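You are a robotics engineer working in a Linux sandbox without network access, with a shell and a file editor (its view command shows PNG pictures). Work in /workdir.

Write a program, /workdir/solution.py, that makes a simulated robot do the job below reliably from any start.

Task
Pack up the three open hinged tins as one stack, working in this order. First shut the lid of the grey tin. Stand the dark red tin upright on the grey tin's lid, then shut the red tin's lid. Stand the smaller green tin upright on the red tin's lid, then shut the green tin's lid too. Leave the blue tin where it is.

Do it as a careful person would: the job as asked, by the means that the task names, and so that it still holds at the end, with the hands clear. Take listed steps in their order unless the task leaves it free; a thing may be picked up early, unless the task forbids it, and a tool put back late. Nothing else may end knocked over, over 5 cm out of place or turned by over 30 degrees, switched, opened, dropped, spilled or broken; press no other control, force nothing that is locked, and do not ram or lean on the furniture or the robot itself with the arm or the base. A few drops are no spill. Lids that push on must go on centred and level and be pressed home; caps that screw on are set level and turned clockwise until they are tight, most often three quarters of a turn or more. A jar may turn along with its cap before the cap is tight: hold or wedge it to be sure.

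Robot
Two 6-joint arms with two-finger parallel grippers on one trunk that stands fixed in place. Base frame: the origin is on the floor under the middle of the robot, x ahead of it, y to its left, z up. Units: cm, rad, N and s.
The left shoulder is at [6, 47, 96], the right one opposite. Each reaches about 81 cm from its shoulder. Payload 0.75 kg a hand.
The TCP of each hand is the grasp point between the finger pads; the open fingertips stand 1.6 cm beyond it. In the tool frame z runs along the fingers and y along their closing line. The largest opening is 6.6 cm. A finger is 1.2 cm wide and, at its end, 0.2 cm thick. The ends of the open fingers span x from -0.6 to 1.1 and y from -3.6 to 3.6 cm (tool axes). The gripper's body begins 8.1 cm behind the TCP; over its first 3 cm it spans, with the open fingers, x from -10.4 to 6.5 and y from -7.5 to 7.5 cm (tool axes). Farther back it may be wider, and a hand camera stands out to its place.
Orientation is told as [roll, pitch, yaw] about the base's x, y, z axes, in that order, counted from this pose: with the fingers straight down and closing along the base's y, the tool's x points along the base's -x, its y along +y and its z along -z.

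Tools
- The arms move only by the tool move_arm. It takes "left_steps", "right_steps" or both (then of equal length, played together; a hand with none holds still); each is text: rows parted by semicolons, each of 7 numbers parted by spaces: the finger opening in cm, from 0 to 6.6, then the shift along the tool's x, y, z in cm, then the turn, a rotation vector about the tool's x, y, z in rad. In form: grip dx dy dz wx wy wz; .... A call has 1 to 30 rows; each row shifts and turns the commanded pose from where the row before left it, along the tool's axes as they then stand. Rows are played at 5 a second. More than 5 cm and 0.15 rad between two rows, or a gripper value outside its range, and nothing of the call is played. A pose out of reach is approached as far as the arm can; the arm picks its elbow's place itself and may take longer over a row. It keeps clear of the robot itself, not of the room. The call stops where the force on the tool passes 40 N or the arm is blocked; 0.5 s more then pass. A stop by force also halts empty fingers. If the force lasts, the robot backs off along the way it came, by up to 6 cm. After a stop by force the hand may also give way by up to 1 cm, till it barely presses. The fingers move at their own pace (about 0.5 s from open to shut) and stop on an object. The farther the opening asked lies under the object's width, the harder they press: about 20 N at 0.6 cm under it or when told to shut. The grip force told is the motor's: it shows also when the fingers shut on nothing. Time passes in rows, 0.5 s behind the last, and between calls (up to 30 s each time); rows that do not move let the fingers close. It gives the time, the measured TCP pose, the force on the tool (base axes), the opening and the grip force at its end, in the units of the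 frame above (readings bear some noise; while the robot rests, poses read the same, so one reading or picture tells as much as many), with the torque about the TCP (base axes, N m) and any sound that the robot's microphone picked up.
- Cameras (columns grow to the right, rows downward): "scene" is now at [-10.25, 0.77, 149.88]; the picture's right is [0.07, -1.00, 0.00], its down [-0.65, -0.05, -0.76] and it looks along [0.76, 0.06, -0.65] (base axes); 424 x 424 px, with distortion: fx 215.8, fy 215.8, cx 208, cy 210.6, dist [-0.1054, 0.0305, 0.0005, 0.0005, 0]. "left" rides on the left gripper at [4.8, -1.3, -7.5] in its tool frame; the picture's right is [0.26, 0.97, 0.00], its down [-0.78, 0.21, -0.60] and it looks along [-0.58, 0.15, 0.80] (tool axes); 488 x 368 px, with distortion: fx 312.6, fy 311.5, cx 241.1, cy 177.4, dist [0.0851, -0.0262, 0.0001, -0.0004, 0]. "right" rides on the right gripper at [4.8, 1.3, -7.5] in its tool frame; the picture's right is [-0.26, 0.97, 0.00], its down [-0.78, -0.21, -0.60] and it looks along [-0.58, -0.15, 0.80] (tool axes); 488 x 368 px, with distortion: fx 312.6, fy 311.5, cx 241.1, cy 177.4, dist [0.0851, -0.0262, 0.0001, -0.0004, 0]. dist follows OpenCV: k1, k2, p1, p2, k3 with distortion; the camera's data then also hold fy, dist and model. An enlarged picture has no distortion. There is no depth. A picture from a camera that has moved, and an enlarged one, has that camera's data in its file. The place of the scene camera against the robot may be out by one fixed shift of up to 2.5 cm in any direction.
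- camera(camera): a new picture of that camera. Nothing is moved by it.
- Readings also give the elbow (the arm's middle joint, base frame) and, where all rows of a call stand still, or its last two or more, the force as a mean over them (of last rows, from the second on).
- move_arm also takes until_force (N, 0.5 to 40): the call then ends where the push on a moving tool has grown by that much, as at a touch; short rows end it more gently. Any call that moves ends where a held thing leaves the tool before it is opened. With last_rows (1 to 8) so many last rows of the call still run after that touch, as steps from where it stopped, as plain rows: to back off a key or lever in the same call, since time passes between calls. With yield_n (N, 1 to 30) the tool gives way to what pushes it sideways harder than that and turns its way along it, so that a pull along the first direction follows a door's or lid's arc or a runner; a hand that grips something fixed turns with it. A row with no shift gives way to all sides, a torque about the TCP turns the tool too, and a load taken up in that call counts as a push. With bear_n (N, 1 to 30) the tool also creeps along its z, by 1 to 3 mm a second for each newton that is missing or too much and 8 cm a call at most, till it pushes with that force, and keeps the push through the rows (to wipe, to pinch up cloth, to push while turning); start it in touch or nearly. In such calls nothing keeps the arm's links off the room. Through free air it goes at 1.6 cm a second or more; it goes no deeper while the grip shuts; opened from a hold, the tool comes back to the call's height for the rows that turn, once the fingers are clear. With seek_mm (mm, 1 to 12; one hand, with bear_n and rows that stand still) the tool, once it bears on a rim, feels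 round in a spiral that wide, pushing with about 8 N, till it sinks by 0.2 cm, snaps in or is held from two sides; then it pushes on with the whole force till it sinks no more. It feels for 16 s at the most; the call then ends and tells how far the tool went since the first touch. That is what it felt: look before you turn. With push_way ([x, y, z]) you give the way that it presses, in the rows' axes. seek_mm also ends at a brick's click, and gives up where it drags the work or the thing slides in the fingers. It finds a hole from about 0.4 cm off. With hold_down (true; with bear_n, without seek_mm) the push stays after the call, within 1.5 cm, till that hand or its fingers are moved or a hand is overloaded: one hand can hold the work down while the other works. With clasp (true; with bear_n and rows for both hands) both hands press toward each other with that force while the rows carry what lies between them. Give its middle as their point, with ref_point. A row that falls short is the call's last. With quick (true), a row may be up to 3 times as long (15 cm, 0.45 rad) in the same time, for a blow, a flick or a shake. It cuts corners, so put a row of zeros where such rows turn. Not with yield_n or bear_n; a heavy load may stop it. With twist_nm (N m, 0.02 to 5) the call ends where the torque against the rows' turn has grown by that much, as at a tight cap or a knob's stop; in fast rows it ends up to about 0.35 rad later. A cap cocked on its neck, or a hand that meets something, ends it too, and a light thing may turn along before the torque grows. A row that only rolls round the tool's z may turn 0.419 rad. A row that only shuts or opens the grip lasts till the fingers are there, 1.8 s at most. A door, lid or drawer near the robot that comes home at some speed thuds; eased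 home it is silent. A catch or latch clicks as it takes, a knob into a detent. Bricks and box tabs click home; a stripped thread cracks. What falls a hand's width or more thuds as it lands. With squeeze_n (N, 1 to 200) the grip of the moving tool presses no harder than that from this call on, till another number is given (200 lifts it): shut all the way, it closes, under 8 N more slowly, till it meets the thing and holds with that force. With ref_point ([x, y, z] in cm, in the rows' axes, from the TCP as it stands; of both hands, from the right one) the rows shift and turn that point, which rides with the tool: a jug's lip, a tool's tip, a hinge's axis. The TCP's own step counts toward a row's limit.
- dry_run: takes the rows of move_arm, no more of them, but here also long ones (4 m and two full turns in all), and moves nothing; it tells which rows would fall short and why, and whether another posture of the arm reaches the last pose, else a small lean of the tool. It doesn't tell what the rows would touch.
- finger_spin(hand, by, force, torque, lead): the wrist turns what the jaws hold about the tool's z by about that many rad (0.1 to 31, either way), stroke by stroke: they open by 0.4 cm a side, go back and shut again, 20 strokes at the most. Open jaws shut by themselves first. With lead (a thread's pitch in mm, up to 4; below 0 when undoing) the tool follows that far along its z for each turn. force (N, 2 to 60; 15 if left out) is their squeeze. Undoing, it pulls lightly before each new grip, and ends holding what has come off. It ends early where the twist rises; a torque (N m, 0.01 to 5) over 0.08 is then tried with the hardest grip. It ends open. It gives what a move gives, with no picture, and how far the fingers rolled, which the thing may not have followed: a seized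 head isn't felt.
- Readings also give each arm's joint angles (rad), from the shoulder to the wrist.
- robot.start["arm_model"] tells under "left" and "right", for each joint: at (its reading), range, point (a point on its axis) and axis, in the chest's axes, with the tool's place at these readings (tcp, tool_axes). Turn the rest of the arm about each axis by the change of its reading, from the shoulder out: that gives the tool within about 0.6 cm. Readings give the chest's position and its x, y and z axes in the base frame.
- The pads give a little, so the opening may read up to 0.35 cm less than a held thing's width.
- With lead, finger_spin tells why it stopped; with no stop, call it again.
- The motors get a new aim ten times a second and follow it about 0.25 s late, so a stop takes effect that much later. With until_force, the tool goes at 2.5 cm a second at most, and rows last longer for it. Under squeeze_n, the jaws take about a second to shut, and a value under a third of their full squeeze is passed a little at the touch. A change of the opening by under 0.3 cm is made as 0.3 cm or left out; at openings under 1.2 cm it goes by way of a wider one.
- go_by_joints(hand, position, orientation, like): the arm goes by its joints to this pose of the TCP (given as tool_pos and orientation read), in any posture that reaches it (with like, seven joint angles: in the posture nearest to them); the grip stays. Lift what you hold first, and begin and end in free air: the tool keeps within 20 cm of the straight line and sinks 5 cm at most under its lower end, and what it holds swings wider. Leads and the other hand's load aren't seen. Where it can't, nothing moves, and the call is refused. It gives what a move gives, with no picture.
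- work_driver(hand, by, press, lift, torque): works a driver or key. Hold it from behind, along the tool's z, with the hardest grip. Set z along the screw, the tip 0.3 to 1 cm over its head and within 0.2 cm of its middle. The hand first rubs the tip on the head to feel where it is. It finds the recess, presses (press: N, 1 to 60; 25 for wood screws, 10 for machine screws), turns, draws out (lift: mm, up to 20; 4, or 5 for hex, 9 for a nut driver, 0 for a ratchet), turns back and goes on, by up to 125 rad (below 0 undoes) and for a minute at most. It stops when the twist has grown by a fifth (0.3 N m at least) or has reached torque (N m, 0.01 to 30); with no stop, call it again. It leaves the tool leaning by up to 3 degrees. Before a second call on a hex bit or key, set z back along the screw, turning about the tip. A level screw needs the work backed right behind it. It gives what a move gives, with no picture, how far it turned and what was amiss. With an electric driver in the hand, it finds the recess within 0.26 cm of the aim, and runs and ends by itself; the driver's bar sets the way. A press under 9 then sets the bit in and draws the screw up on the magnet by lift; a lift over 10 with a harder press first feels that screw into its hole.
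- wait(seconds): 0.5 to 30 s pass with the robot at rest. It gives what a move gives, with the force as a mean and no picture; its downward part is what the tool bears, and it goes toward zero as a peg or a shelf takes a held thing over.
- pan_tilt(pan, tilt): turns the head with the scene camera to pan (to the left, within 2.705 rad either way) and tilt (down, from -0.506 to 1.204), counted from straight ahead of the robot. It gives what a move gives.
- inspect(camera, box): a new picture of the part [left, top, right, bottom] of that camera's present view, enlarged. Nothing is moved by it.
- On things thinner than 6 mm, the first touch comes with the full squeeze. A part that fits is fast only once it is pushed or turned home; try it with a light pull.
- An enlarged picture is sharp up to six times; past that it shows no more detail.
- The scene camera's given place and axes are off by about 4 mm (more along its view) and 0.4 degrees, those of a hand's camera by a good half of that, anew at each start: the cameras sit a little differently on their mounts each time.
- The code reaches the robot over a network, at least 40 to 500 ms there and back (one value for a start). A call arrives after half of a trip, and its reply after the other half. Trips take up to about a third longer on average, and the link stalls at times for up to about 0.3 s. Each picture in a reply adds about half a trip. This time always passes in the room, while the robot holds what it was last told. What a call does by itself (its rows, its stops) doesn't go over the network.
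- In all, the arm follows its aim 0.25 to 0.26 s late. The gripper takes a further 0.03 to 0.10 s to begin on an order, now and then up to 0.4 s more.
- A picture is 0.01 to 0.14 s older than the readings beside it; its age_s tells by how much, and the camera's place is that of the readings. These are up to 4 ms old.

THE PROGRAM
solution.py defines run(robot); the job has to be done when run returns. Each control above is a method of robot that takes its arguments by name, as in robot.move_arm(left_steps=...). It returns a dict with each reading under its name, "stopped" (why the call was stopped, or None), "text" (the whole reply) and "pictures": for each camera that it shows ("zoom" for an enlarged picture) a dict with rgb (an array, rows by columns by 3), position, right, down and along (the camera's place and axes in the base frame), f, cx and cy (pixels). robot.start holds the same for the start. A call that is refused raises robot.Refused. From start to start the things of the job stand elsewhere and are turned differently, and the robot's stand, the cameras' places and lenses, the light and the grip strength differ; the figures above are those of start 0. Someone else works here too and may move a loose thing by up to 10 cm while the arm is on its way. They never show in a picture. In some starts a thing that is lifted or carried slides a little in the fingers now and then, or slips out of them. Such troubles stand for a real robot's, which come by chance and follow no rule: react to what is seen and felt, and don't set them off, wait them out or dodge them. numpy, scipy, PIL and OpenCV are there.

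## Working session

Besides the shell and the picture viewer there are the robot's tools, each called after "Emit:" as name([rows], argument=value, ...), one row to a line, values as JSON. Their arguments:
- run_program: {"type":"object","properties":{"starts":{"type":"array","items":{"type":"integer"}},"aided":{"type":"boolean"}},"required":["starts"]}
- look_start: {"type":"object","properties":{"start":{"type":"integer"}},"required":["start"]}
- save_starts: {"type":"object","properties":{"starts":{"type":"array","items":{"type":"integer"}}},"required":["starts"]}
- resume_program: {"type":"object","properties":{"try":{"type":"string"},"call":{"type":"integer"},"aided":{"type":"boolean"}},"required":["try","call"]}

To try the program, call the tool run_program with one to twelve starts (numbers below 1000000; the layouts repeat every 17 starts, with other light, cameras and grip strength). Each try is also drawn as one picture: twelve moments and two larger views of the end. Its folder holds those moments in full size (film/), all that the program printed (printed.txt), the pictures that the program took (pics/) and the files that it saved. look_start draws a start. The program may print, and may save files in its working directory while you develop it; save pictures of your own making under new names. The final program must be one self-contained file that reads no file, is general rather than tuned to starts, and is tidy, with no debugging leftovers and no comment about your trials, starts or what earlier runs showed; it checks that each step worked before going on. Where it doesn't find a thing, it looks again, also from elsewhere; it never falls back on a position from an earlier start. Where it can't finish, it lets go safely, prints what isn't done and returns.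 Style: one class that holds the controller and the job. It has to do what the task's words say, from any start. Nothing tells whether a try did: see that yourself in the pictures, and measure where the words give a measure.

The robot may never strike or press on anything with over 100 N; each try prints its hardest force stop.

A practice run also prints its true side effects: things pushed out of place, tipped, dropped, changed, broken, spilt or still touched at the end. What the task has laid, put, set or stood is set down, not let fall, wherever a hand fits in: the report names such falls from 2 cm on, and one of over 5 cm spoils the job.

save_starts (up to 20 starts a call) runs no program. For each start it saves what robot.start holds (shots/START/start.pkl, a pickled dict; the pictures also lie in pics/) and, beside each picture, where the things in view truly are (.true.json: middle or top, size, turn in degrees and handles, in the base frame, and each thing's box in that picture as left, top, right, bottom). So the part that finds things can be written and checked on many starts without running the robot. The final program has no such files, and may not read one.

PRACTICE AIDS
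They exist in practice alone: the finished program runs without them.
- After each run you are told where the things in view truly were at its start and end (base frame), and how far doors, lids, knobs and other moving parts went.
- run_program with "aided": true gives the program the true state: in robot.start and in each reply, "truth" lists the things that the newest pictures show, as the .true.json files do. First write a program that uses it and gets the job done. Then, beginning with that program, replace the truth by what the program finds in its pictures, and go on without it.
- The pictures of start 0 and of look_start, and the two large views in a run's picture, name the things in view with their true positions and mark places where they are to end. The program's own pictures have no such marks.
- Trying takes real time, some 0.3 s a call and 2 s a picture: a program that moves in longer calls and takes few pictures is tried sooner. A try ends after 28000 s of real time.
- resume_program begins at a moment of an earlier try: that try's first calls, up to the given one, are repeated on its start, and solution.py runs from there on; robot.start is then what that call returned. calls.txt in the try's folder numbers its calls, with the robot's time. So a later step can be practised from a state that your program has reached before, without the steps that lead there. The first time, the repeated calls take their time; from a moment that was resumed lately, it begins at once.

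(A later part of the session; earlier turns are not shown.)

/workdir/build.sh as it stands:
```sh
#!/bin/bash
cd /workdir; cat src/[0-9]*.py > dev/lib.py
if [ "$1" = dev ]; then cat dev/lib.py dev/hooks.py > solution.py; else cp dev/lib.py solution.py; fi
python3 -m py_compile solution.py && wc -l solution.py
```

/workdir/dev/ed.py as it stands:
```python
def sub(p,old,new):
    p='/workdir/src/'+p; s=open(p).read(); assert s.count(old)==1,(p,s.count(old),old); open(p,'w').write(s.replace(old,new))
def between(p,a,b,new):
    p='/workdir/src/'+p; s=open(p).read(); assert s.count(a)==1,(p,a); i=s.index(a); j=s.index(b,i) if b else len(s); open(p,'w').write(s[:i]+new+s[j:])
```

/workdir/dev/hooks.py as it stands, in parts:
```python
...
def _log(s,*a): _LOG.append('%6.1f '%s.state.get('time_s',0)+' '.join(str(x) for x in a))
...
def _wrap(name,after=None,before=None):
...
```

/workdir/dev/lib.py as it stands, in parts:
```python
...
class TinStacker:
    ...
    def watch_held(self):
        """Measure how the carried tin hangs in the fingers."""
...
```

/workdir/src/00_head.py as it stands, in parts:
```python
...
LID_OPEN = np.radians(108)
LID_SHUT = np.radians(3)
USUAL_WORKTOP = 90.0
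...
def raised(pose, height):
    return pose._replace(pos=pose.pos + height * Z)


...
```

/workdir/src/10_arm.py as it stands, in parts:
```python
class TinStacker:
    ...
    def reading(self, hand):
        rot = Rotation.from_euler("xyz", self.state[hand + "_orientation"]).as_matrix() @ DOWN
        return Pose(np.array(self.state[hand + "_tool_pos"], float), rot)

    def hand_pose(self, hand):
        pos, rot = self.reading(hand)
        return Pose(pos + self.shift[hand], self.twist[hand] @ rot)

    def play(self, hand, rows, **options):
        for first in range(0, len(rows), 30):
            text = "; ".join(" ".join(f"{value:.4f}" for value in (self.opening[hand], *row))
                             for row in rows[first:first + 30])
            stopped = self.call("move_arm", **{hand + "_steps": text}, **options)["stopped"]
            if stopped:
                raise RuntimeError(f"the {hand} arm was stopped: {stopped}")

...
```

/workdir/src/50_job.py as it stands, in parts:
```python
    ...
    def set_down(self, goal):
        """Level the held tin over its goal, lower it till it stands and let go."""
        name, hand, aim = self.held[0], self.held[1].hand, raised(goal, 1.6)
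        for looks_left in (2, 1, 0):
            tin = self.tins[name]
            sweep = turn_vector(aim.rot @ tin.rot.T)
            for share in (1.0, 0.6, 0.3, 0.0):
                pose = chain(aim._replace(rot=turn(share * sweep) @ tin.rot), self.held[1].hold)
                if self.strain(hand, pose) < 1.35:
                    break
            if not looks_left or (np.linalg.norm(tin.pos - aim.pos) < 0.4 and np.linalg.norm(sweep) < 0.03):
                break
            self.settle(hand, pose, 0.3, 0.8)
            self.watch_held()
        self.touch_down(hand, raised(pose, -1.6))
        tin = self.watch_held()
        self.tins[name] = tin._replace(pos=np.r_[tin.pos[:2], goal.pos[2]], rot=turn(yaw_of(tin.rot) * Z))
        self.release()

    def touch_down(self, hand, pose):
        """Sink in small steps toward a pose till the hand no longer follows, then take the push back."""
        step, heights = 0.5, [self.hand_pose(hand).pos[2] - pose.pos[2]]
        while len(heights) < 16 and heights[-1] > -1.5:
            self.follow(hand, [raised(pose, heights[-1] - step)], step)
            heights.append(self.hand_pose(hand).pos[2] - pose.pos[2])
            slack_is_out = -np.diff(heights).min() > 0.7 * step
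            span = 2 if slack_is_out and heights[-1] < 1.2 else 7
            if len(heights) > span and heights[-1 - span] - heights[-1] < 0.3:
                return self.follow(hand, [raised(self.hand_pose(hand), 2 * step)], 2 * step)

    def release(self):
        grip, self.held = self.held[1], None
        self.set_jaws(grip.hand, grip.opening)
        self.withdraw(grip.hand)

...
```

```bash
cd /workdir && cat src/20_vision.py src/30_look.py
```

```text
    # ----- fitting the tin model to a picture -----

    @staticmethod
    def colour_votes(rgb, worktop_hue=None):
        """For each tin and for brass a map from -1 to 1 of how much a pixel has its colour; and the worktop's hue."""
        soft = cv2.GaussianBlur(rgb.astype(np.float32), (0, 0), 1.0)
        red, green, blue = np.moveaxis(np.log(soft + 3), 2, 0)
        rosy, warm = red - green, green - blue
        yellow = warm + rosy / 2
        votes = {"red": (rosy - 0.55 * warm - 0.33) / 0.1,
                 "green": np.minimum(0.09 - rosy, (warm - rosy - 0.36) / 1.5) / 0.06,
                 "blue": np.minimum((-0.06 - rosy - warm) / 0.08, (soft[..., 2] - 25) / 8)}
        coloured = np.maximum.reduce(list(votes.values()))
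        if worktop_hue is None:
            worktop = (coloured < 0) & (yellow > 0.4)
            worktop_hue = np.median(yellow[worktop]) if worktop.any() else 0.7
        shade = cv2.GaussianBlur(np.log(soft.mean(2) + 8), (0, 0), 1.1)
        roughness = cv2.erode(cv2.blur(np.hypot(*np.gradient(shade)), (13, 13)), np.ones((19, 19)))
        dark_and_plain = np.interp(soft.mean(2), (30, 45), (1, 0)) * np.interp(roughness, (0.016, 0.028), (1, 0))
        limit = worktop_hue * (np.interp(soft.mean(2), (45, 110), (0.71, 0.58)) + 0.2 * dark_and_plain)
        votes["grey"] = np.minimum((limit - yellow) / 0.08, -coloured)
        votes["brass"] = np.minimum.reduce([(yellow - 0.9) / 0.2, (rosy - 0.15) / 0.08, -votes["red"]])
        votes = {name: np.clip(vote, -1, 1).astype(np.float32) for name, vote in votes.items()}
        for name in ("red", "green"):
            holes = binary_fill_holes(votes[name] > 0) & (votes[name] <= 0)
            votes[name][cv2.dilate(np.uint8(holes), np.ones((3, 3))) > 0] = 1
        near_blue = cv2.dilate(cv2.erode(votes["blue"], np.ones((5, 5))), np.ones((25, 25)))
        votes["blue"] = np.maximum(votes["blue"], np.minimum(near_blue, votes["grey"] + votes["blue"] + 1))
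        return votes, worktop_hue

    @staticmethod
    def outline_mask(picture, boxes, scale=1.0):
        height, width = picture["rgb"].shape[:2]
        mask = np.zeros((round(height * scale), round(width * scale)), np.uint8)
        for box in boxes:
            pixels = (project(picture, corners_of(box))[0] + 0.5) * scale - 0.5
            cv2.fillConvexPoly(mask, cv2.convexHull(np.int32(pixels * 16)), 1, shift=4)
        return mask

    def edge_samples(self, picture, tin):
        """Visible points on a tin's edges: place, normal in the picture, on the lid, on the outline."""
        eye, parts = picture["position"], parts_of(tin)
        found = []
        for index, box in enumerate(parts[:2]):
            local_eye = (eye - box.centre) @ box.rot
            middle = project(picture, box.centre)[0]
            for axis, first, second in itertools.product(range(3), (-1, 1), (-1, 1)):
                signs = np.roll([0, first, second], axis)
                facing = np.sum(signs * local_eye > box.half)
                reach = box.rot[:, axis] * box.half[axis]
                centre = box.centre + box.rot @ (signs * box.half)
                ends = project(picture, [centre - reach, centre + reach])[0]
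                count = min(int(np.linalg.norm(ends[1] - ends[0]) / 12), 30)
                if facing == 0 or count < 2:
                    continue
                normal = unit(ends[1] - ends[0])[::-1] * (1, -1)
                normal *= np.sign(normal @ (ends[0] - middle)) or 1
                for along in np.linspace(-1, 1, 2 * count + 1)[1::2]:
                    found.append([*(centre + 0.94 * along * reach), *normal, index, facing == 1])
        found = np.array(found).reshape(-1, 7)
        points, on_lid, outline = found[:, :3], found[:, 5] > 0, found[:, 6] > 0
        pixels = project(picture, points)[0]
        seen = np.all((pixels > 4) & (pixels < np.array(picture["rgb"].shape[1::-1]) - 5), axis=1)
        seen &= np.isinf(ray_entry(eye, points, parts[2], 0.35))
        for box, other_part in ((parts[0], on_lid), (parts[1], ~on_lid)):
            seen &= ~other_part | (ray_entry(eye, points, box, -0.05) > 1)
            outline &= ~other_part | np.isinf(ray_entry(eye, points, box, 0.3))
        for box in self.parts_but(tin.name):
            seen &= ray_entry(eye, points, box, 0.0) > 0.995
        return points[seen], found[seen, 3:5], on_lid[seen], outline[seen]

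    @staticmethod
    def profiles(image, pixels, normals, reach):
        """The image across each edge sample, averaged along the edge."""
        across = np.arange(-reach, reach + 1)[None, :, None, None] * normals[:, None, None, :]
        along = np.arange(-5, 6, 2)[None, None, :, None] * (normals[:, ::-1] * (1, -1))[:, None, None, :]
        grid = (pixels[:, None, None, :] + across + along).astype(np.float32)
        flat = grid.reshape(len(pixels), -1, 2)
        values = cv2.remap(image, flat[..., 0], flat[..., 1], cv2.INTER_LINEAR, borderMode=cv2.BORDER_REPLICATE)
        return values.reshape(*grid.shape[:3], -1).mean(2)

    def measure_edges(self, picture, tin, reach, by_colour):
        """How far each visible edge sample lies from the edge in the picture, and how sure that is."""
        points, normals, on_lid, outline = self.edge_samples(picture, tin)
        if len(points) == 0:
            return points, normals, on_lid, np.zeros(0), np.zeros(0)
        pixels = project(picture, points)[0]
        clear = self.profiles(picture["hidden"], pixels, normals, min(reach, 8)).max((1, 2)) < 0.4
        places = np.arange(-reach, reach) + 0.5
        if by_colour:
            clear &= outline
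            vote = self.profiles(picture["votes"][tin.name], pixels, normals, reach)[..., 0]
            inside = np.cumsum(vote, 1)[:, :-1]
            outside = vote.sum(1, keepdims=True) - inside
            chance = np.exp(inside - outside - (inside - outside).max(1, keepdims=True))
            best = chance.argmax(1)
            rows = np.arange(len(best))
            contrast = np.minimum(inside[rows, best], -outside[rows, best])
            weight = np.clip(contrast / 2, 0, 1)
        else:
            colours = self.profiles(picture["smooth"], pixels, normals, reach)
            slope = np.linalg.norm(np.diff(colours, axis=1), axis=2) / (colours.mean((1, 2))[:, None] + 20)
            peak = slope.max(1, keepdims=True) + 1e-6
            chance = np.maximum(slope / peak - 0.6, 1e-6) ** 2
            weight = np.clip(peak[:, 0] / 0.08, 0, 1) * np.where(outline, 1.0, 0.4)
        chance /= chance.sum(1, keepdims=True)
        offset = chance @ places
        weight = weight / (1 + np.maximum(chance @ places ** 2 - offset ** 2 - 0.5, 0))
        return points[clear], normals[clear], on_lid[clear], offset[clear], weight[clear]

    def fit(self, picture, guess, spread, shift=(0, 0, 0)):
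        """Move a tin and its lid till they match the picture.

        spread is the covariance of the foot's shift, the turn and the lid's angle about the guess;
        shift is where to begin.
        """
        stiffness = np.linalg.inv(spread + 1e-9 * np.eye(7))
        change = np.r_[shift, 0.0, 0.0, 0.0, 0.0]

        def moved():
            return Tin(guess.name, guess.pos + change[:3], turn(change[3:6]) @ guess.rot, guess.lid + change[6])

        for reach, by_colour in [(reach, True) for reach in (20, 20, 12, 12, 7, 7, 5)] + [(3, False)] * 3:
            tin = moved()
            points, normals, on_lid, offsets, weights = self.measure_edges(picture, tin, reach, by_colour)
            pixels, depth = project(picture, points)
            lean = np.sum(normals * (pixels - (picture["cx"], picture["cy"])), 1)
            pull = (picture["f"] * normals @ np.array([picture["right"], picture["down"]])
                    - lean[:, None] * picture["along"]) / depth[:, None]
            swing = np.sum(pull * np.cross(points - hinge_of(tin).pos, tin.rot[:, 0]), 1)
            rows = np.column_stack([pull, np.cross(points - tin.pos, pull), swing * on_lid])
            noise, step = 1.0 + 0.2 * reach, np.zeros(7)
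            for _ in range(4):
                trust = weights / (1 + ((offsets - rows @ step) / (0.35 * reach)) ** 2) / noise ** 2
                step = np.linalg.solve(rows.T * trust @ rows + stiffness,
                                       rows.T @ (trust * offsets) - stiffness @ change)
            change += step
        return moved()

    def agreement(self, picture, tin):
        """The share of a tin's visible outline that the picture bears out."""
        *_, offset, weight = self.measure_edges(picture, tin, 7, True)
        return np.sum((np.abs(offset) < 2.5) & (weight > 0.25)) / max(len(offset), 16)

    def slide_tin(self, picture, tin, within):
        return self.slide_match(picture, parts_of(tin)[:2], tin.name, within)

    def slide_match(self, picture, boxes, colour, within):
        """The score and the shift across the view, up to so many cm, that best lay the boxes' outline on a colour."""
        scale = 0.25
        mask = self.outline_mask(picture, boxes, scale)
        if not mask.any():
            return -np.inf, np.zeros(3)
        votes = picture["votes"][colour] * (1 - picture["hidden"])
        votes = cv2.resize(votes, mask.shape[::-1], interpolation=cv2.INTER_AREA)
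        depth = project(picture, boxes[0].centre)[1]
        per_pixel = depth / picture["f"] / scale
        pad = int(within / per_pixel) + 1
        ring = cv2.dilate(mask, np.ones((7, 7), np.uint8))
        left, top, width, height = cv2.boundingRect(ring)
        pattern = (2.0 * mask - ring)[top:top + height, left:left + width].astype(np.float32)
        votes = cv2.copyMakeBorder(votes, pad, pad, pad, pad, cv2.BORDER_CONSTANT, value=0)
        match = cv2.matchTemplate(votes[top:top + height + 2 * pad, left:left + width + 2 * pad],
                                  pattern, cv2.TM_CCORR)
        _, score, _, (column, row) = cv2.minMaxLoc(match)
        shift = ((column - pad) * picture["right"] + (row - pad) * picture["down"]) * per_pixel
        return score / np.abs(pattern).sum(), shift

    # ----- finding the tins -----

    def turn_head(self, pan, tilt):
        self.call("pan_tilt", pan=pan, tilt=tilt)
        self.head = self.picture("scene")

    def picture(self, camera, box=None):
        """A picture without distortion, with its colour votes and the parts that the robot hides."""
        height, width = self.lenses[camera]["rgb"].shape[:2]
        picture = dict(self.call("inspect", camera=camera, box=box or [0, 0, width, height])["pictures"]["zoom"])
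        for key in ("position", "right", "down", "along"):
            picture[key] = np.array(picture[key], float)
        picture["smooth"] = cv2.GaussianBlur(picture["rgb"].astype(np.float32), (0, 0), 0.7)
        is_overview = camera == "scene" and box is None
        votes, hue = self.colour_votes(picture["rgb"], self.worktop_hue if is_overview else None)
        picture["votes"] = votes
        if box:
            self.worktop_hue = hue
        arms = np.full(picture["rgb"].shape[:2], camera != "scene", np.uint8)
        for hand in HANDS if camera == "scene" else ():
            centres, radii = self.arm_spheres(hand, self.hand_pose(hand), self.state[hand + "_gripper_width"])
            for pixel, depth, radius in zip(*project(picture, centres), radii):
                if depth > 10:
                    cv2.circle(arms, np.int32(pixel).tolist(), int((radius + 1.8) * picture["f"] / depth), 1, -1)
        dull = (votes["grey"] > 0) | ((picture["smooth"].max(2) < 60) & (camera == "scene"))
        picture["hidden"] = np.float32(arms & dull & (votes["red"] < 0) & (votes["green"] < 0))
        return picture

    def close_up(self, point, radius=15):
        """The scene camera's picture of what lies round a point."""
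        lens = self.lenses["scene"]
        ray = point - self.head["position"]
        depth = ray @ self.head["along"]
        plane = np.array([ray @ self.head["right"], ray @ self.head["down"]]) / depth
        k1, k2 = lens.get("dist", (0, 0))[:2]
        pixel = lens["f"] * plane * (1 + k1 * (plane @ plane) + k2 * (plane @ plane) ** 2) + (lens["cx"], lens["cy"])
        half = min(radius * lens["f"] / depth, 100)
        pixel = np.clip(pixel, half, np.array(lens["rgb"].shape[1::-1]) - half - 1)
        return self.picture("scene", np.int32(np.r_[pixel - half, pixel + half]).tolist())

    @staticmethod
    def plan_view(picture, image, height, cell):
        """An image as seen from above on a level plane, and the place of each of its cells."""
        places = np.stack(np.meshgrid(np.arange(18, 95, cell), np.arange(-62, 62, cell), height, indexing="ij"), -1)
        pixels, depth = project(picture, places[:, :, 0])
        pixels = np.where(depth[..., None] > 3, pixels, -9).astype(np.float32)
        return cv2.remap(image, pixels[..., 0], pixels[..., 1], cv2.INTER_LINEAR), places[:, :, 0]

    def worktop_guess(self):
        return self.worktop or float(np.median([tin.pos[2] for tin in self.tins.values()] or USUAL_WORKTOP))

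    def colour_patches(self, picture, name):
        """The middles of the patches that have a tin's colour and about its size, the likeliest first."""
        level = self.worktop_guess() + 6
        colour = np.maximum(picture["votes"][name], 0) * (1 - picture["hidden"])
        colour, places = self.plan_view(picture, colour, level, 0.5)
        score = cv2.GaussianBlur(colour, (0, 0), 6) - 1.5 * cv2.blur(colour, (71, 71))
        peaks = (score == cv2.dilate(score, np.ones((25, 25)))) & (score > 0.12)
        return places[peaks][np.argsort(-score[peaks])][:3]

    def standing_spread(self, shift, swing, lid):
        """The covariance for a tin that stands upright; its height is free till the worktop's is known."""
        return np.diag([shift, shift, 0.02 if self.worktop else 5.0, 0, 0, swing, lid]) ** 2

    def recognise(self, picture, name, middle, lids, levels):
        """The tin that best explains a patch, at any turn; the first of the lid angles is the expected one."""
        eye, guesses = picture["position"], []
        for level, lid, yaw in itertools.product(levels, lids, np.radians(range(0, 360, 15))):
            centre = eye + (middle - eye) * (level + 5 - eye[2]) / (middle[2] - eye[2])
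            guess = Tin(name, centre - 5 * Z, turn(yaw * Z), lid)
            if lid < 0.3 and name in self.tins and guess.rot[:, 0] @ self.tins[name].rot[:, 0] < 0:
                continue
            score, shift = self.slide_tin(picture, guess, 12)
            sight = guess.pos + shift - eye
            guess = guess._replace(pos=eye + sight * (level - eye[2]) / sight[2])
            if level == levels[0] or self.support_of(guess):
                guesses.append((score + 0.05 * (lid == lids[0]), guess))
        guesses.sort(key=lambda entry: -entry[0])
        fits = [self.fit(picture, guess, self.standing_spread(4, 0.3, 0.1)) for _, guess in guesses[:10]]
        return max(fits, key=lambda tin: self.likeness(picture, tin) + 0.35 * (abs(tin.lid - lids[0]) < 0.2))

    def likeness(self, picture, tin):
        """A score for choosing between fits: outline, filled area, creases and a lid within its range."""
        *_, offset, weight = self.measure_edges(picture, tin, 3, False)
        edges = np.sum(weight * (np.abs(offset) < 1.2)) / max(len(offset), 16)
        overswing = max(-tin.lid, tin.lid - LID_OPEN, 0.05)
        return self.agreement(picture, tin) + 4 * self.slide_tin(picture, tin, 0)[0] + edges - 3 * overswing

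    def search(self, name):
        """With the hands parked, look for a tin anywhere on the worktop, turning the head if need be."""
        lids = [0.0 if name == "blue" else LID_OPEN]
        if name in self.tins:
            lids = [self.tins[name].lid]
            lids += [lid for lid in np.linspace(0, LID_OPEN, 4) if abs(lid - lids[0]) > 0.2]
        levels = [self.worktop_guess()]
        levels += [top_of(tin) for tin in self.tins.values() if tin.name != name and tin.lid < 0.3]
        for glance in (None, (0.45, 0.7), (-0.45, 0.7), AHEAD):
            if glance:
                self.turn_head(*glance)
            finds = []
            for middle in self.colour_patches(self.picture("scene"), name):
                tin = self.recognise(self.close_up(middle, 21), name, middle, lids, levels)
                picture = self.close_up(tin.pos + 5 * Z)
                tin = self.fit(picture, tin, self.standing_spread(2, 0.1, 0.05))
                finds.append((self.agreement(picture, tin), tin, picture))
                if finds[-1][0] > 0.7:
                    break
            agreement, tin, picture = max(finds, key=lambda find: find[0], default=(0, None, None))
            if agreement > SEEN or (name == "grey" and agreement > 0.3 and self.slide_tin(picture, tin, 0)[0] > 0.75):
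                self.tins[name] = tin
                return picture
        raise RuntimeError(f"the {name} tin cannot be found")

    def find_again(self, name):
        """Find a tin that has been moved a little way, at the same height, with a hand in view."""
        before = self.tins[name]
        middle = before.pos + 5 * Z
        picture = self.close_up(middle, 21)
        tin = self.recognise(picture, name, middle, [before.lid], [before.pos[2]])
        if self.agreement(picture, tin) < 0.7:
            raise RuntimeError(f"the {name} tin has moved")
        self.tins[name] = tin._replace(lid=before.lid)

    def track(self, name):
        """Measure a standing tin where it is expected. Tells whether it is there."""
        guess = self.tins[name]
        covered = any(self.support_of(tin) == name for tin in self.tins.values())
        picture = self.close_up(guess.pos + 5 * Z)
        lids = [0.0] if covered else np.linspace(0, LID_OPEN, 9)
        fits = [self.fit(picture, guess._replace(lid=lid), self.standing_spread(1.5, 0.15, 0 if covered else 0.15))
                for lid in lids]
        tin = max(fits, key=lambda fit: self.likeness(picture, fit) + 0.1 * (abs(fit.lid - guess.lid) < 0.1))
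        if self.agreement(picture, tin) < SEEN:
            return covered
        self.tins[name] = tin._replace(lid=0.0 if covered else max(tin.lid, 0.0))
        return True

    def has_moved(self, name):
        """Whether what the hand leaves in sight of a tin says that it has been moved.

        An alarm is not raised twice over a tin that has since been found in the same place.
        """
        before = self.tins[name]
        picture = self.close_up(before.pos + 5 * Z)
        now = self.fit(picture, before, self.standing_spread(1.0, 0.1, 0.02))
        *_, offset, weight = self.measure_edges(picture, now, 7, True)
        amiss = np.sum((np.abs(offset) > 2.5) | (weight < 0.25))
        moved = (amiss > max(5, 0.5 * len(offset)) or np.linalg.norm(now.pos - before.pos) > 0.8
                 or abs(yaw_of(before.rot.T @ now.rot)) > 0.08)
        if not moved or np.linalg.norm(self.last_alarm - before.pos) < 0.5:
            return False
        self.last_alarm = before.pos
        return True

    def support_of(self, tin):
        """The name of the tin on whose shut lid this one stands, or None."""
        for other in self.tins.values():
            offset = (tin.pos - other.pos) @ other.rot
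            if (other.name != tin.name and other.lid < 0.3 and abs(tin.pos[2] - top_of(other)) < 1
                    and np.all(np.abs(offset[:2]) < np.array(SIZES[other.name][:2]) / 2 + 2.5)):
                return other.name
        return None

    def first_survey(self):
        """Find the tins, the worktop's height and landmarks in its pattern."""
        self.turn_head(*AHEAD)
        pictures = [self.search(name) for name in ("red", "green", "grey")]
        try:
            pictures.append(self.search("blue"))
        except RuntimeError as trouble:
            print(trouble)
        self.worktop = self.worktop_guess()
        for picture, tin in zip(pictures, list(self.tins.values())):
            level = tin._replace(pos=np.r_[tin.pos[:2], self.worktop])
            self.tins[tin.name] = self.fit(picture, level, self.standing_spread(2, 0.1, 0.03), tin.pos - level.pos)
            self.note_worktop(corners_of(parts_of(self.tins[tin.name])[0]))
        self.landmarks = [np.concatenate(part) for part in zip(*map(self.pattern_features, pictures))]

    def survey(self):
        for name in ("green", "red", "grey"):
            if not self.track(name):
                self.search(name)
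        if "blue" in self.tins:
            self.track("blue")

    def watch_held(self):
        """Measure how the carried tin hangs in the fingers."""
        name, grip = self.held
        hand = self.hand_pose(grip.hand)
        guess = self.tins[name]._replace(**chain(hand, inverse(grip.hold))._asdict())
        picture = self.close_up(guess.pos + 5 * Z)
        play = np.zeros((7, 7))
        play[:3, :3] = hand.rot * (1.0, 0.5, 1.0)
        play[3:6, 3:6] = hand.rot * (0.06, 0.15, 0.06)
        play[:3, 3:6] = np.cross(play[3:6, 3:6].T, guess.pos - hand.pos).T
        play[6, 6] = 0.015
        fits = [self.fit(picture, guess, play @ play.T, shift)
                for shift in (np.zeros(3), self.slide_tin(picture, guess, 4)[1])]
        tin = max(fits, key=lambda fit: self.likeness(picture, fit))
        if self.state[grip.hand + "_gripper_width"] < 0.08:
            raise RuntimeError(f"the {name} tin is not in the fingers")
        if self.agreement(picture, tin) < 0.45:
            tin = guess
        self.tins[name] = tin
        self.held = name, grip._replace(hold=chain(inverse(tin), hand))
        return tin

    # ----- finding the hands -----

    def pattern_features(self, picture):
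        """Places and descriptions of the features in the worktop's pattern."""
        free = 1 - picture["hidden"]
        for tin in self.tins.values():
            if project(picture, tin.pos)[1] > 40:
                free = free * (1 - self.outline_mask(picture, parts_of(tin)[:2]))
        shade, places = self.plan_view(picture, np.log(picture["smooth"].mean(2) + 8), self.worktop, 0.12)
        free = np.float32(self.plan_view(picture, free, self.worktop, 0.12)[0] > 0.99)

        def local_mean(image):
            return cv2.blur(image * free, (45, 45)) / (cv2.blur(free, (45, 45)) + 1e-4)

        shade = (shade - local_mean(shade)) * free
        shade /= np.sqrt(np.abs(local_mean(shade ** 2))) + 0.03
        keys, descriptions = cv2.SIFT_create(3000).detectAndCompute(
            np.uint8(np.clip(128 + 50 * shade, 0, 255)), cv2.erode(np.uint8(free), np.ones((5, 5))))
        if not keys:
            return np.zeros((0, 3)), np.zeros((0, 128), np.float32)
        return places[0, 0] + 0.12 * np.array([(key.pt[1], key.pt[0], 0) for key in keys]), descriptions

    def note_worktop(self, points):
        """Widen the outline of what is known to be worktop."""
        points = np.float32(np.r_[self.worktop_points, points[:, :2]])
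        self.worktop_points = cv2.convexHull(points)[:, 0]

    def locate_hand(self, hand):
        """Measure a hand's true pose by the worktop's pattern in its camera. Tells whether that worked."""
        picture = self.picture(hand)
        seen, descriptions = self.pattern_features(picture)
        matches = cv2.BFMatcher().match(descriptions, self.landmarks[1]) if len(seen) else []
        seen = seen[[match.queryIdx for match in matches]]
        known = self.landmarks[0][[match.trainIdx for match in matches]]
        near = np.linalg.norm(seen - known, axis=1) < 16
        if near.sum() < 30:
            return False
        known, pixels = known[near], project(picture, seen[near])[0]
        agree = cv2.findHomography(known[:, :2], pixels, cv2.RANSAC, 2.5)[1].ravel() > 0
        if agree.sum() < 30:
            return False
        axes = np.array([picture["right"], picture["down"], picture["along"]])
        lens = np.array([[picture["f"], 0, picture["cx"]], [0, picture["f"], picture["cy"]], [0, 0, 1]])
        _, rot, offset = cv2.solvePnP(known[agree], pixels[agree], lens, None,
                                      turn_vector(axes), -axes @ picture["position"], True)
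        true_axes = turn(rot.ravel())
        twist, tool = true_axes.T @ axes, self.reading(hand).pos
        shift = -true_axes.T @ offset.ravel() + twist @ (tool - picture["position"]) - tool
        usual, scatter = (np.median(self.shifts_seen[hand], axis=0), 2) if self.shifts_seen[hand] else (0, 5)
        if np.linalg.norm(turn_vector(twist)) > 0.2 or np.linalg.norm(shift - usual) > scatter:
            return False
        self.shift[hand], self.twist[hand] = shift, twist
        self.shifts_seen[hand].append(shift)
        self.note_worktop(known[agree])
        return True

    def locate_by_tab(self, hand, tin):
        """Correct the shift of a hand that faces an open lid by where its camera shows the lid's tab."""
        tab = parts_of(tin)[2]
        tab = tab._replace(centre=tab.centre - self.shift[hand])
        score, miss = self.slide_match(dict(self.picture(hand), hidden=0), [tab], "brass", 2.5)
        if score > 0.45:
            self.shift[hand] = self.shift[hand] - miss

    def sight_worktop(self, hand, point):
        """Hold a hand high, with its camera toward a point of the worktop, and locate it."""
        shoulder = self.links[hand][0]
        toward = unit((point - shoulder) * (1, 1, 0))
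        distance = np.clip((point - shoulder) @ toward - 14, 24, 40)
        heading = np.arctan2(toward[1], toward[0])
        for swing in (0.0, 0.3, -0.3):
            rot = turn((heading + swing) * Z) @ turn(-0.1 * Y) @ DOWN
            self.travel(hand, Pose(np.r_[(shoulder + distance * toward)[:2], self.worktop + 25], rot))
            if self.locate_hand(hand):
                return
        raise RuntimeError(f"the {hand} hand's camera does not recognise the worktop")
```

```bash
cd /workdir && cat src/40_plan.py
```

```text
    # ----- planning -----

    def grips_on(self, name, lid, off_centre):
        """Ways to pinch an open tin by its lid or a wall, as poses of the tool in the tin's frame.

        Grips that lie off centre, toward the wrist, hold less well but reach farther.
        """
        length, width, height = SIZES[name]
        tin = Tin(name, np.zeros(3), np.eye(3), lid)
        hinge = hinge_of(tin)
        has_tall_contents = name == "red"
        depth, opening, cost = (0.2, 3.0, 3.0) if has_tall_contents else (1.5, 4.4, 0.3)
        sites = [(np.array([0, (WALL - width) / 2, height - depth]), -Z, X, opening, cost)]
        sites += [(np.array([side * (length - WALL) / 2, -0.3, height - depth]), -Z, Y, opening, cost + 0.2)
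                  for side in (-1, 1)]
        if lid > LID_OPEN - 0.2:
            sites.append((hinge.pos + hinge.rot @ (0, 2.3 - width, LID_THICK / 2), hinge.rot[:, 1], X, 6.0, 0.0))
        grips = []
        for (point, inward, along, opening, cost), lean, flip in itertools.product(
                sites, np.radians(range(-70, 71, 10)), (1, -1)):
            fingers, closing = inward * np.cos(lean) + along * np.sin(lean), flip * np.cross(inward, along)
            rot = np.column_stack([np.cross(closing, fingers), closing, fingers])
            centres, radii = self.tool_spheres(opening)
            for aside in np.sign(lean) * (np.array([0, -1, 1, -2, -3]) - off_centre):
                hold = Pose(point + aside * along, rot)
                way_in = backed_off(hold, np.array([[0], [2], [4]])).pos[:, None] + centres @ rot.T
                if abs(aside) <= 3 and clearance(way_in, radii, hollow_parts_of(tin)).min() > 0.9:
                    grips += [Grip(hand, hold, opening, cost + 0.1 * abs(aside) + 0.3 * lean ** 2) for hand in HANDS]
                    break
        return grips

    def grip_costs(self, grips, tin):
        """For each grip the arm's strain in reaching a tin at this pose; inf where it can't, or would touch."""
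        costs = np.full(len(grips), np.inf)
        for hand in {grip.hand for grip in grips}:
            mine = np.flatnonzero([grip.hand == hand for grip in grips])
            poses = chain(tin, stacked([grips[index].hold for index in mine]))
            strain = np.maximum.reduce([self.strain(hand, pose) for pose in
                                        (poses, backed_off(poses, STANDOFF), raised(poses, HOVER))])
            poses, mine, strain = Pose(*(part[strain < 1] for part in poses)), mine[strain < 1], strain[strain < 1]
            if len(mine):
                gaps = np.minimum.reduce([clearance(*self.arm_spheres(hand, pose, 6.0), self.obstacles(hand, tin.name))
                                          for pose in (poses, backed_off(poses, STANDOFF))])
                costs[mine] = np.where(gaps > 1.2, strain ** 2 + np.maximum(3 - gaps, 0) / 2, np.inf)
        return costs

    def carry_way(self, grip, tin, goal):
        """Poses of the tool that carry a tin, as low as the things in between allow, to just over its goal."""
        sweep = turn_vector(goal.rot @ tin.rot.T)
        centres, radii = self.tool_spheres(0.7)
        load = Tin(tin.name, np.zeros(3), np.eye(3), tin.lid)
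        grid = np.array(list(itertools.product(np.linspace(-1, 1, 7), np.linspace(-1, 1, 5), (-1, 1))))
        centres = np.vstack([grip.hold.pos + centres @ grip.hold.rot.T]
                            + [box.centre + (grid * box.half) @ box.rot.T for box in parts_of(load)[:2]])
        radii = np.r_[radii - 1.2, np.zeros(2 * len(grid))]
        boxes = self.obstacles(grip.hand, tin.name)
        long_way = [-2 * np.pi * np.sign(sweep[2])] if abs(sweep[2]) > 2 else []
        for extra in [0.0] + long_way:
            span = np.linalg.norm((goal.pos - tin.pos)[:2]) + 10 * abs(sweep[2] + extra)
            share = np.linspace(0, 1, int(span / 1.2) + 2)[:, None]
            rots = turn(share * extra * Z) @ turn(share * sweep) @ tin.rot
            places = (tin.pos + share * (goal.pos - tin.pos)) * (1, 1, 0) + (self.worktop + HOVER) * Z
            places[-1, 2] = goal.pos[2] + HOVER
            for _ in range(60):
                tight = clearance(places[:, None] + centres @ np.swapaxes(rots, 1, 2), radii, boxes) < HOVER - 0.4
                if not tight.any():
                    break
                places[tight, 2] += 0.5
            apart = np.maximum(np.abs(share - share.T) * span - 1.3, 0)
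            places[:, 2] = np.max(places[:, 2] - 2 * apart, axis=1)
            way = chain(Pose(places, rots), grip.hold)
            joints = self.joints_for(grip.hand, way)
            if (self.strain(grip.hand, way).max() < (1.35 if self.held else 1.05)
                    and np.abs(np.diff(joints, axis=0)).max() < 1
                    and clearance(*self.arm_spheres(grip.hand, way, 0.7), boxes).min() > 1):
                return [Pose(*pose) for pose in zip(*way)]
        return None

    def best_grip(self, grips, tin, goal):
        """The cost and the grip that best bring a tin to a goal, or None."""
        costs = self.grip_costs(grips, tin) + self.grip_costs(grips, goal) + [grip.cost for grip in grips]
        for index in np.argsort(costs)[:8]:
            grip = grips[index]
            if (np.isfinite(costs[index]) and self.carry_way(grip, tin, goal)
                    and self.route(grip.hand, backed_off(chain(tin, grip.hold), STANDOFF))):
                return costs[index], grip
        return None

    def place_on(self, name, below, swing):
        """A tin as it would stand in the middle of another's lid, turned by so much against it."""
        base = self.tins[below]
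        return self.tins[name]._replace(pos=np.r_[base.pos[:2], top_of(base)],
                                        rot=turn((yaw_of(base.rot) + swing) * Z))

    def free_spots(self, tin, rot, step):
        """Places and turns, on a grid of so many cm, at which a tin would stand on the worktop clear of the others."""
        spots = []
        for x, y, swing in itertools.product(range(30, 62, step), range(-30, 31, step),
                                             np.radians(np.arange(0, 360, 7.5 * step))):
            spot = tin._replace(pos=np.array([x, y, self.worktop]), rot=turn(swing * Z) @ rot)
            corners = np.vstack([corners_of(box) for box in parts_of(spot)[:2]])
            inside = min(cv2.pointPolygonTest(self.worktop_points, corner[:2].tolist(), True) for corner in corners[:8])
            if inside > -0.8 and clearance(np.r_[corners, [spot.pos]], 0, self.parts_but(tin.name)) > 3.5 + step / 2:
                spots.append(spot)
        return spots

    def stopover(self, grips, tin, goals, step):
        """A grip and a free place on the worktop from which a second grip brings the tin to a goal, or None."""
        own = np.array([grip.cost for grip in grips])
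        first = self.grip_costs(grips, tin) + own
        second = np.min([self.grip_costs(grips, goal) + own + cost for cost, _, goal in goals], axis=0)
        if not (np.isfinite(first).any() and np.isfinite(second).any()):
            return None
        useful = np.isfinite(first) | np.isfinite(second)
        grips, first, second = list(itertools.compress(grips, useful)), first[useful], second[useful]
        found = []
        for spot in self.free_spots(tin, goals[0][2].rot, step):
            there = self.grip_costs(grips, spot)
            cost = np.min(first + there) + np.min(second + there) + 0.01 * np.linalg.norm(spot.pos - tin.pos)
            if np.isfinite(cost):
                found.append((cost, spot))
        for _, spot in sorted(found, key=lambda entry: entry[0])[:12]:
            carry = self.best_grip(grips, tin, spot)
            if carry and any(self.best_grip(grips, spot, goal) for _, _, goal in goals):
                return carry[1], spot
        return None

    def goals_on(self, name, below, swings, dearest_push):
        """The cost, the swing and the pose for each way to stand a tin on another so that it can then be shut."""
        goals = []
        for swing in np.radians(swings):
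            goal = self.place_on(name, below, swing)
            push = self.best_push(goal)
            if push and push[0] < dearest_push:
                goals.append((push[0] + 4 * abs(np.sin(swing)) + (np.cos(swing) < 0), swing, goal))
        return goals

    @staticmethod
    def push_way(tin, rot):
        """The poses in which the shut fingertips of a tool, held at one attitude, push a lid round its hinge."""
        way = []
        for angle, beyond, gap in PUSH:
            hinge = hinge_of(tin._replace(lid=np.radians(angle)))
            tip = min((rot @ (x, 0, 1.6) for x in (-0.6, 1.1)), key=lambda corner: corner @ hinge.rot[:, 2])
            way.append(Pose(hinge.pos + hinge.rot @ (0, -SIZES[tin.name][1] - beyond, LID_THICK + gap) - tip, rot))
        return way

    def best_push(self, tin):
        """The cost, the hand, and its poses before and after pushing a lid shut, or None."""
        best, tin = None, tin._replace(lid=LID_OPEN)
        for hand, heading, lean in itertools.product(HANDS, np.radians(range(-90, 91, 15)), np.radians((25, 40, 55, 70))):
            rot = turn(heading * Z) @ turn(-lean * Y) @ DOWN
            way = self.push_way(tin, rot)
            start, end = raised(backed_off(way[0], 3.5), 1), raised(backed_off(way[-1], 3), 4.5)
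            poses = stacked([*way, end, start])
            strain = self.strain(hand, poses).max()
            facing = -rot[:, 2] @ hinge_of(tin).rot[:, 2]
            hiding = max(unit(tin.pos - self.head["position"]) @ rot[:, 2] - 0.7, 0)
            cost = strain ** 2 + 0.5 * (1 - facing) + 0.7 * (lean - 0.5) ** 2 + 1.5 * hiding + AWKWARD * (strain > 1)
            if facing < 0.2 or strain > 1.3 or (best and cost > best[0]):
                continue
            centres, radii = self.arm_spheres(hand, poses, 0.0)
            others = self.obstacles(hand, tin.name)
            gaps = [clearance(centres, radii, others).min(),
                    clearance(*self.arm_spheres(hand, way[0], WIDE_OPEN), others + parts_of(tin)) + 0.7,
                    clearance(*self.arm_spheres(hand, start, WIDE_OPEN), others + parts_of(tin)) - 1]
            gaps += [clearance(spheres[12:], radii[12:], parts_of(tin._replace(lid=np.radians(angle))))
                     for spheres, (angle, _, _) in zip(centres, PUSH)]
            cost += 0.2 * max(3.5 - min(gaps), 0) + AWKWARD * (min(gaps) < 1.5)
            if min(gaps) > 0.7 and not (best and cost > best[0]):
                best = cost, hand, start, end
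        return best
```

Emit:
resume_program(try="017_start5087", call=200, aided=true)

```text
start 5087: the program ran to its end; ended at 258 s after 9 calls; force stops 0; side effects: none; picture: runs/018_start5087/film.png
truly, at the start (base frame, cm): pocket change tin lid middle [40.1, 5.0, 101.4], turned to 108.0 degrees (shut 0.0, open 108.0); mending tin middle [44.4, 23.0, 94.2], turned 90.0 degrees; mending tin lid middle [38.1, 23.0, 101.4], turned to 108.0 degrees (shut 0.0, open 108.0); plant label tin middle [51.7, -18.8, 94.7], turned -172.0 degrees; plant label tin lid middle [52.5, -24.4, 101.9], turned to 108.0 degrees (shut 0.0, open 108.0)
truly, at the end (base frame, cm): pocket change tin lid middle [46.6, 5.0, 97.3], turned to -0.0 degrees (shut 0.0, open 108.0); mending tin middle [46.4, 5.2, 100.5], turned 91.0 degrees; mending tin lid middle [46.6, 5.3, 103.6], turned to -0.0 degrees (shut 0.0, open 108.0); plant label tin middle [47.2, 5.4, 107.3], turned 91.0 degrees; plant label tin lid middle [41.7, 5.4, 114.5], turned to 107.3 degrees (shut 0.0, open 108.0); plant label middle [45.5, 5.2, 104.6], turned 90.0 degrees; plant label middle [47.8, 5.3, 104.6], turned 91.0 degrees; plant label middle [49.7, 5.3, 104.6], turned 92.0 degrees; pocket change tin middle [46.4, 5.0, 94.2], turned 90.0 degrees; flower bulb tin lid middle [68.6, 5.0, 98.4], turned to -0.0 degrees (shut 0.0, open 108.0)
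truly, parts that move: pocket change tin lid turns from 0 (shut) to 108 (open) degrees: 108 at the start, -0 to 108 on the way, -0 at the end; mending tin lid turns from 0 (shut) to 108 (open) degrees: 108 at the start, -0 to 108 on the way, -0 at the end; plant label tin lid turns from 0 (shut) to 108 (open) degrees: 108 at the start, 106.2 to 108 on the way, 107.3 at the end; flower bulb tin lid turns from 0 (shut) to 108 (open) degrees: -0 at the start, -0 to -0 on the way, -0 at the end; food box cabinet drawer slides from 0 (shut) to 392 (open) mm: 0 at the start, 0 to 0 on the way, 0 at the end; pan cabinet drawer slides from 0 (shut) to 392 (open) mm: 0 at the start, 0 to 0 on the way, 0 at the end
0 foot 105.10 [43.3  5.4] 108.0 [ 41.24   5.4  116.21] [1.7, 2.2, -8.8]
 3.700000000000017
bear foot 104.10 [43.2  5.4] 108.0 [ 40.97   5.31 115.13] [14.9, 13.9, 7.5]
 3.299999999999983
bear foot 104.10 [43.1  5.4] 108.0 [ 40.88   5.26 115.1 ] [15.0, 14.4, 6.7]
open foot 104.00 [43.2  5.4] 107.3 [ 40.88   5.23 115.02] [5.8, 6.2, 1.7]
```

```bash
cd /workdir/dev && cp ../src/50_job.py /workdir/dev/50_job_before_bear.py && python3 - <<'E'
from ed import *
sub('../src/00_head.py','LID_SHUT = np.radians(3)','LID_SHUT = np.radians(7)') if False else None
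E
cat ed.py; cat sum.py
```

```text
def sub(p,old,new):
    p='/workdir/src/'+p; s=open(p).read(); assert s.count(old)==1,(p,s.count(old),old); open(p,'w').write(s.replace(old,new))
def between(p,a,b,new):
    p='/workdir/src/'+p; s=open(p).read(); assert s.count(a)==1,(p,a); i=s.index(a); j=s.index(b,i) if b else len(s); open(p,'w').write(s[:i]+new+s[j:])
import sys,glob,re,pickle,numpy as np
for d in sorted(glob.glob(f'/workdir/runs/{sys.argv[1]}_start*')):
    L=open(d+'/log.txt').read().split('\n'); print('==',d.split('/')[-1], 'maxF',max(int(m) for l in L for m in re.findall(r' F (\d+)',l)),'maxstr',max(float(m) for l in L for m in re.findall(r' str ([\d.]+)',l)))
    for i,l in enumerate(L):
        l=re.sub(r' +',' ',l)
        m=re.search(r' ag ([\d.]+)',l)
        if any(k in l for k in('MOVE','!!','STOPPED','short','slip','Trace','Error')) or 'locate' in l and 'False' in l and 'MOVE' in L[i-2] or (m and float(m[1])<0.6 and 'moved?' not in l and 'blue' not in l) or 'moved?' in l and 'True' in l or ('search' in l and i>6) or 'again' in l: print(re.sub(r'\[ ?-?[\d.]+ [^]]*\] z',' z',l)[:150] if 'MOVE' in l else l[:150])
        if ' release' in l: print('     rel',re.sub(r' +',' ',L[i-1]).split('TRUE')[-1][:170])
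```

```bash
cd /workdir/dev && python3 - <<'E'
from ed import *
sub('00_head.py','LID_SHUT = np.radians(3)','LID_SHUT = np.radians(7)')
between('50_job.py','    def touch_down(','    def release(','''    def touch_down(self, hand):
        """Let the held tin sink till it bears lightly on what lies under it."""
        self.play(hand, [np.zeros(6)] * 14, bear_n=2, push_way=(self.reading(hand).rot.T @ -Z).tolist())

''')
sub('50_job.py','''        self.touch_down(hand, raised(pose, -1.6))
        tin = self.watch_held()
''','''        for _ in range(2):
            self.touch_down(hand)
            tin = self.watch_held()
            if tin.pos[2] < goal.pos[2] + 0.7:
                break
''')
E
cd .. && cat >> dev/hooks.py <<'E'

_wrap('touch_down',lambda s,r,h:_log(s,' touched',s.hand_pose(h).pos,s.state[h+'_force']),lambda s,h:_log(s,' touching',s.hand_pose(h).pos,s.state[h+'_force']))
E
./build.sh dev
```

```text
1226 solution.py
```

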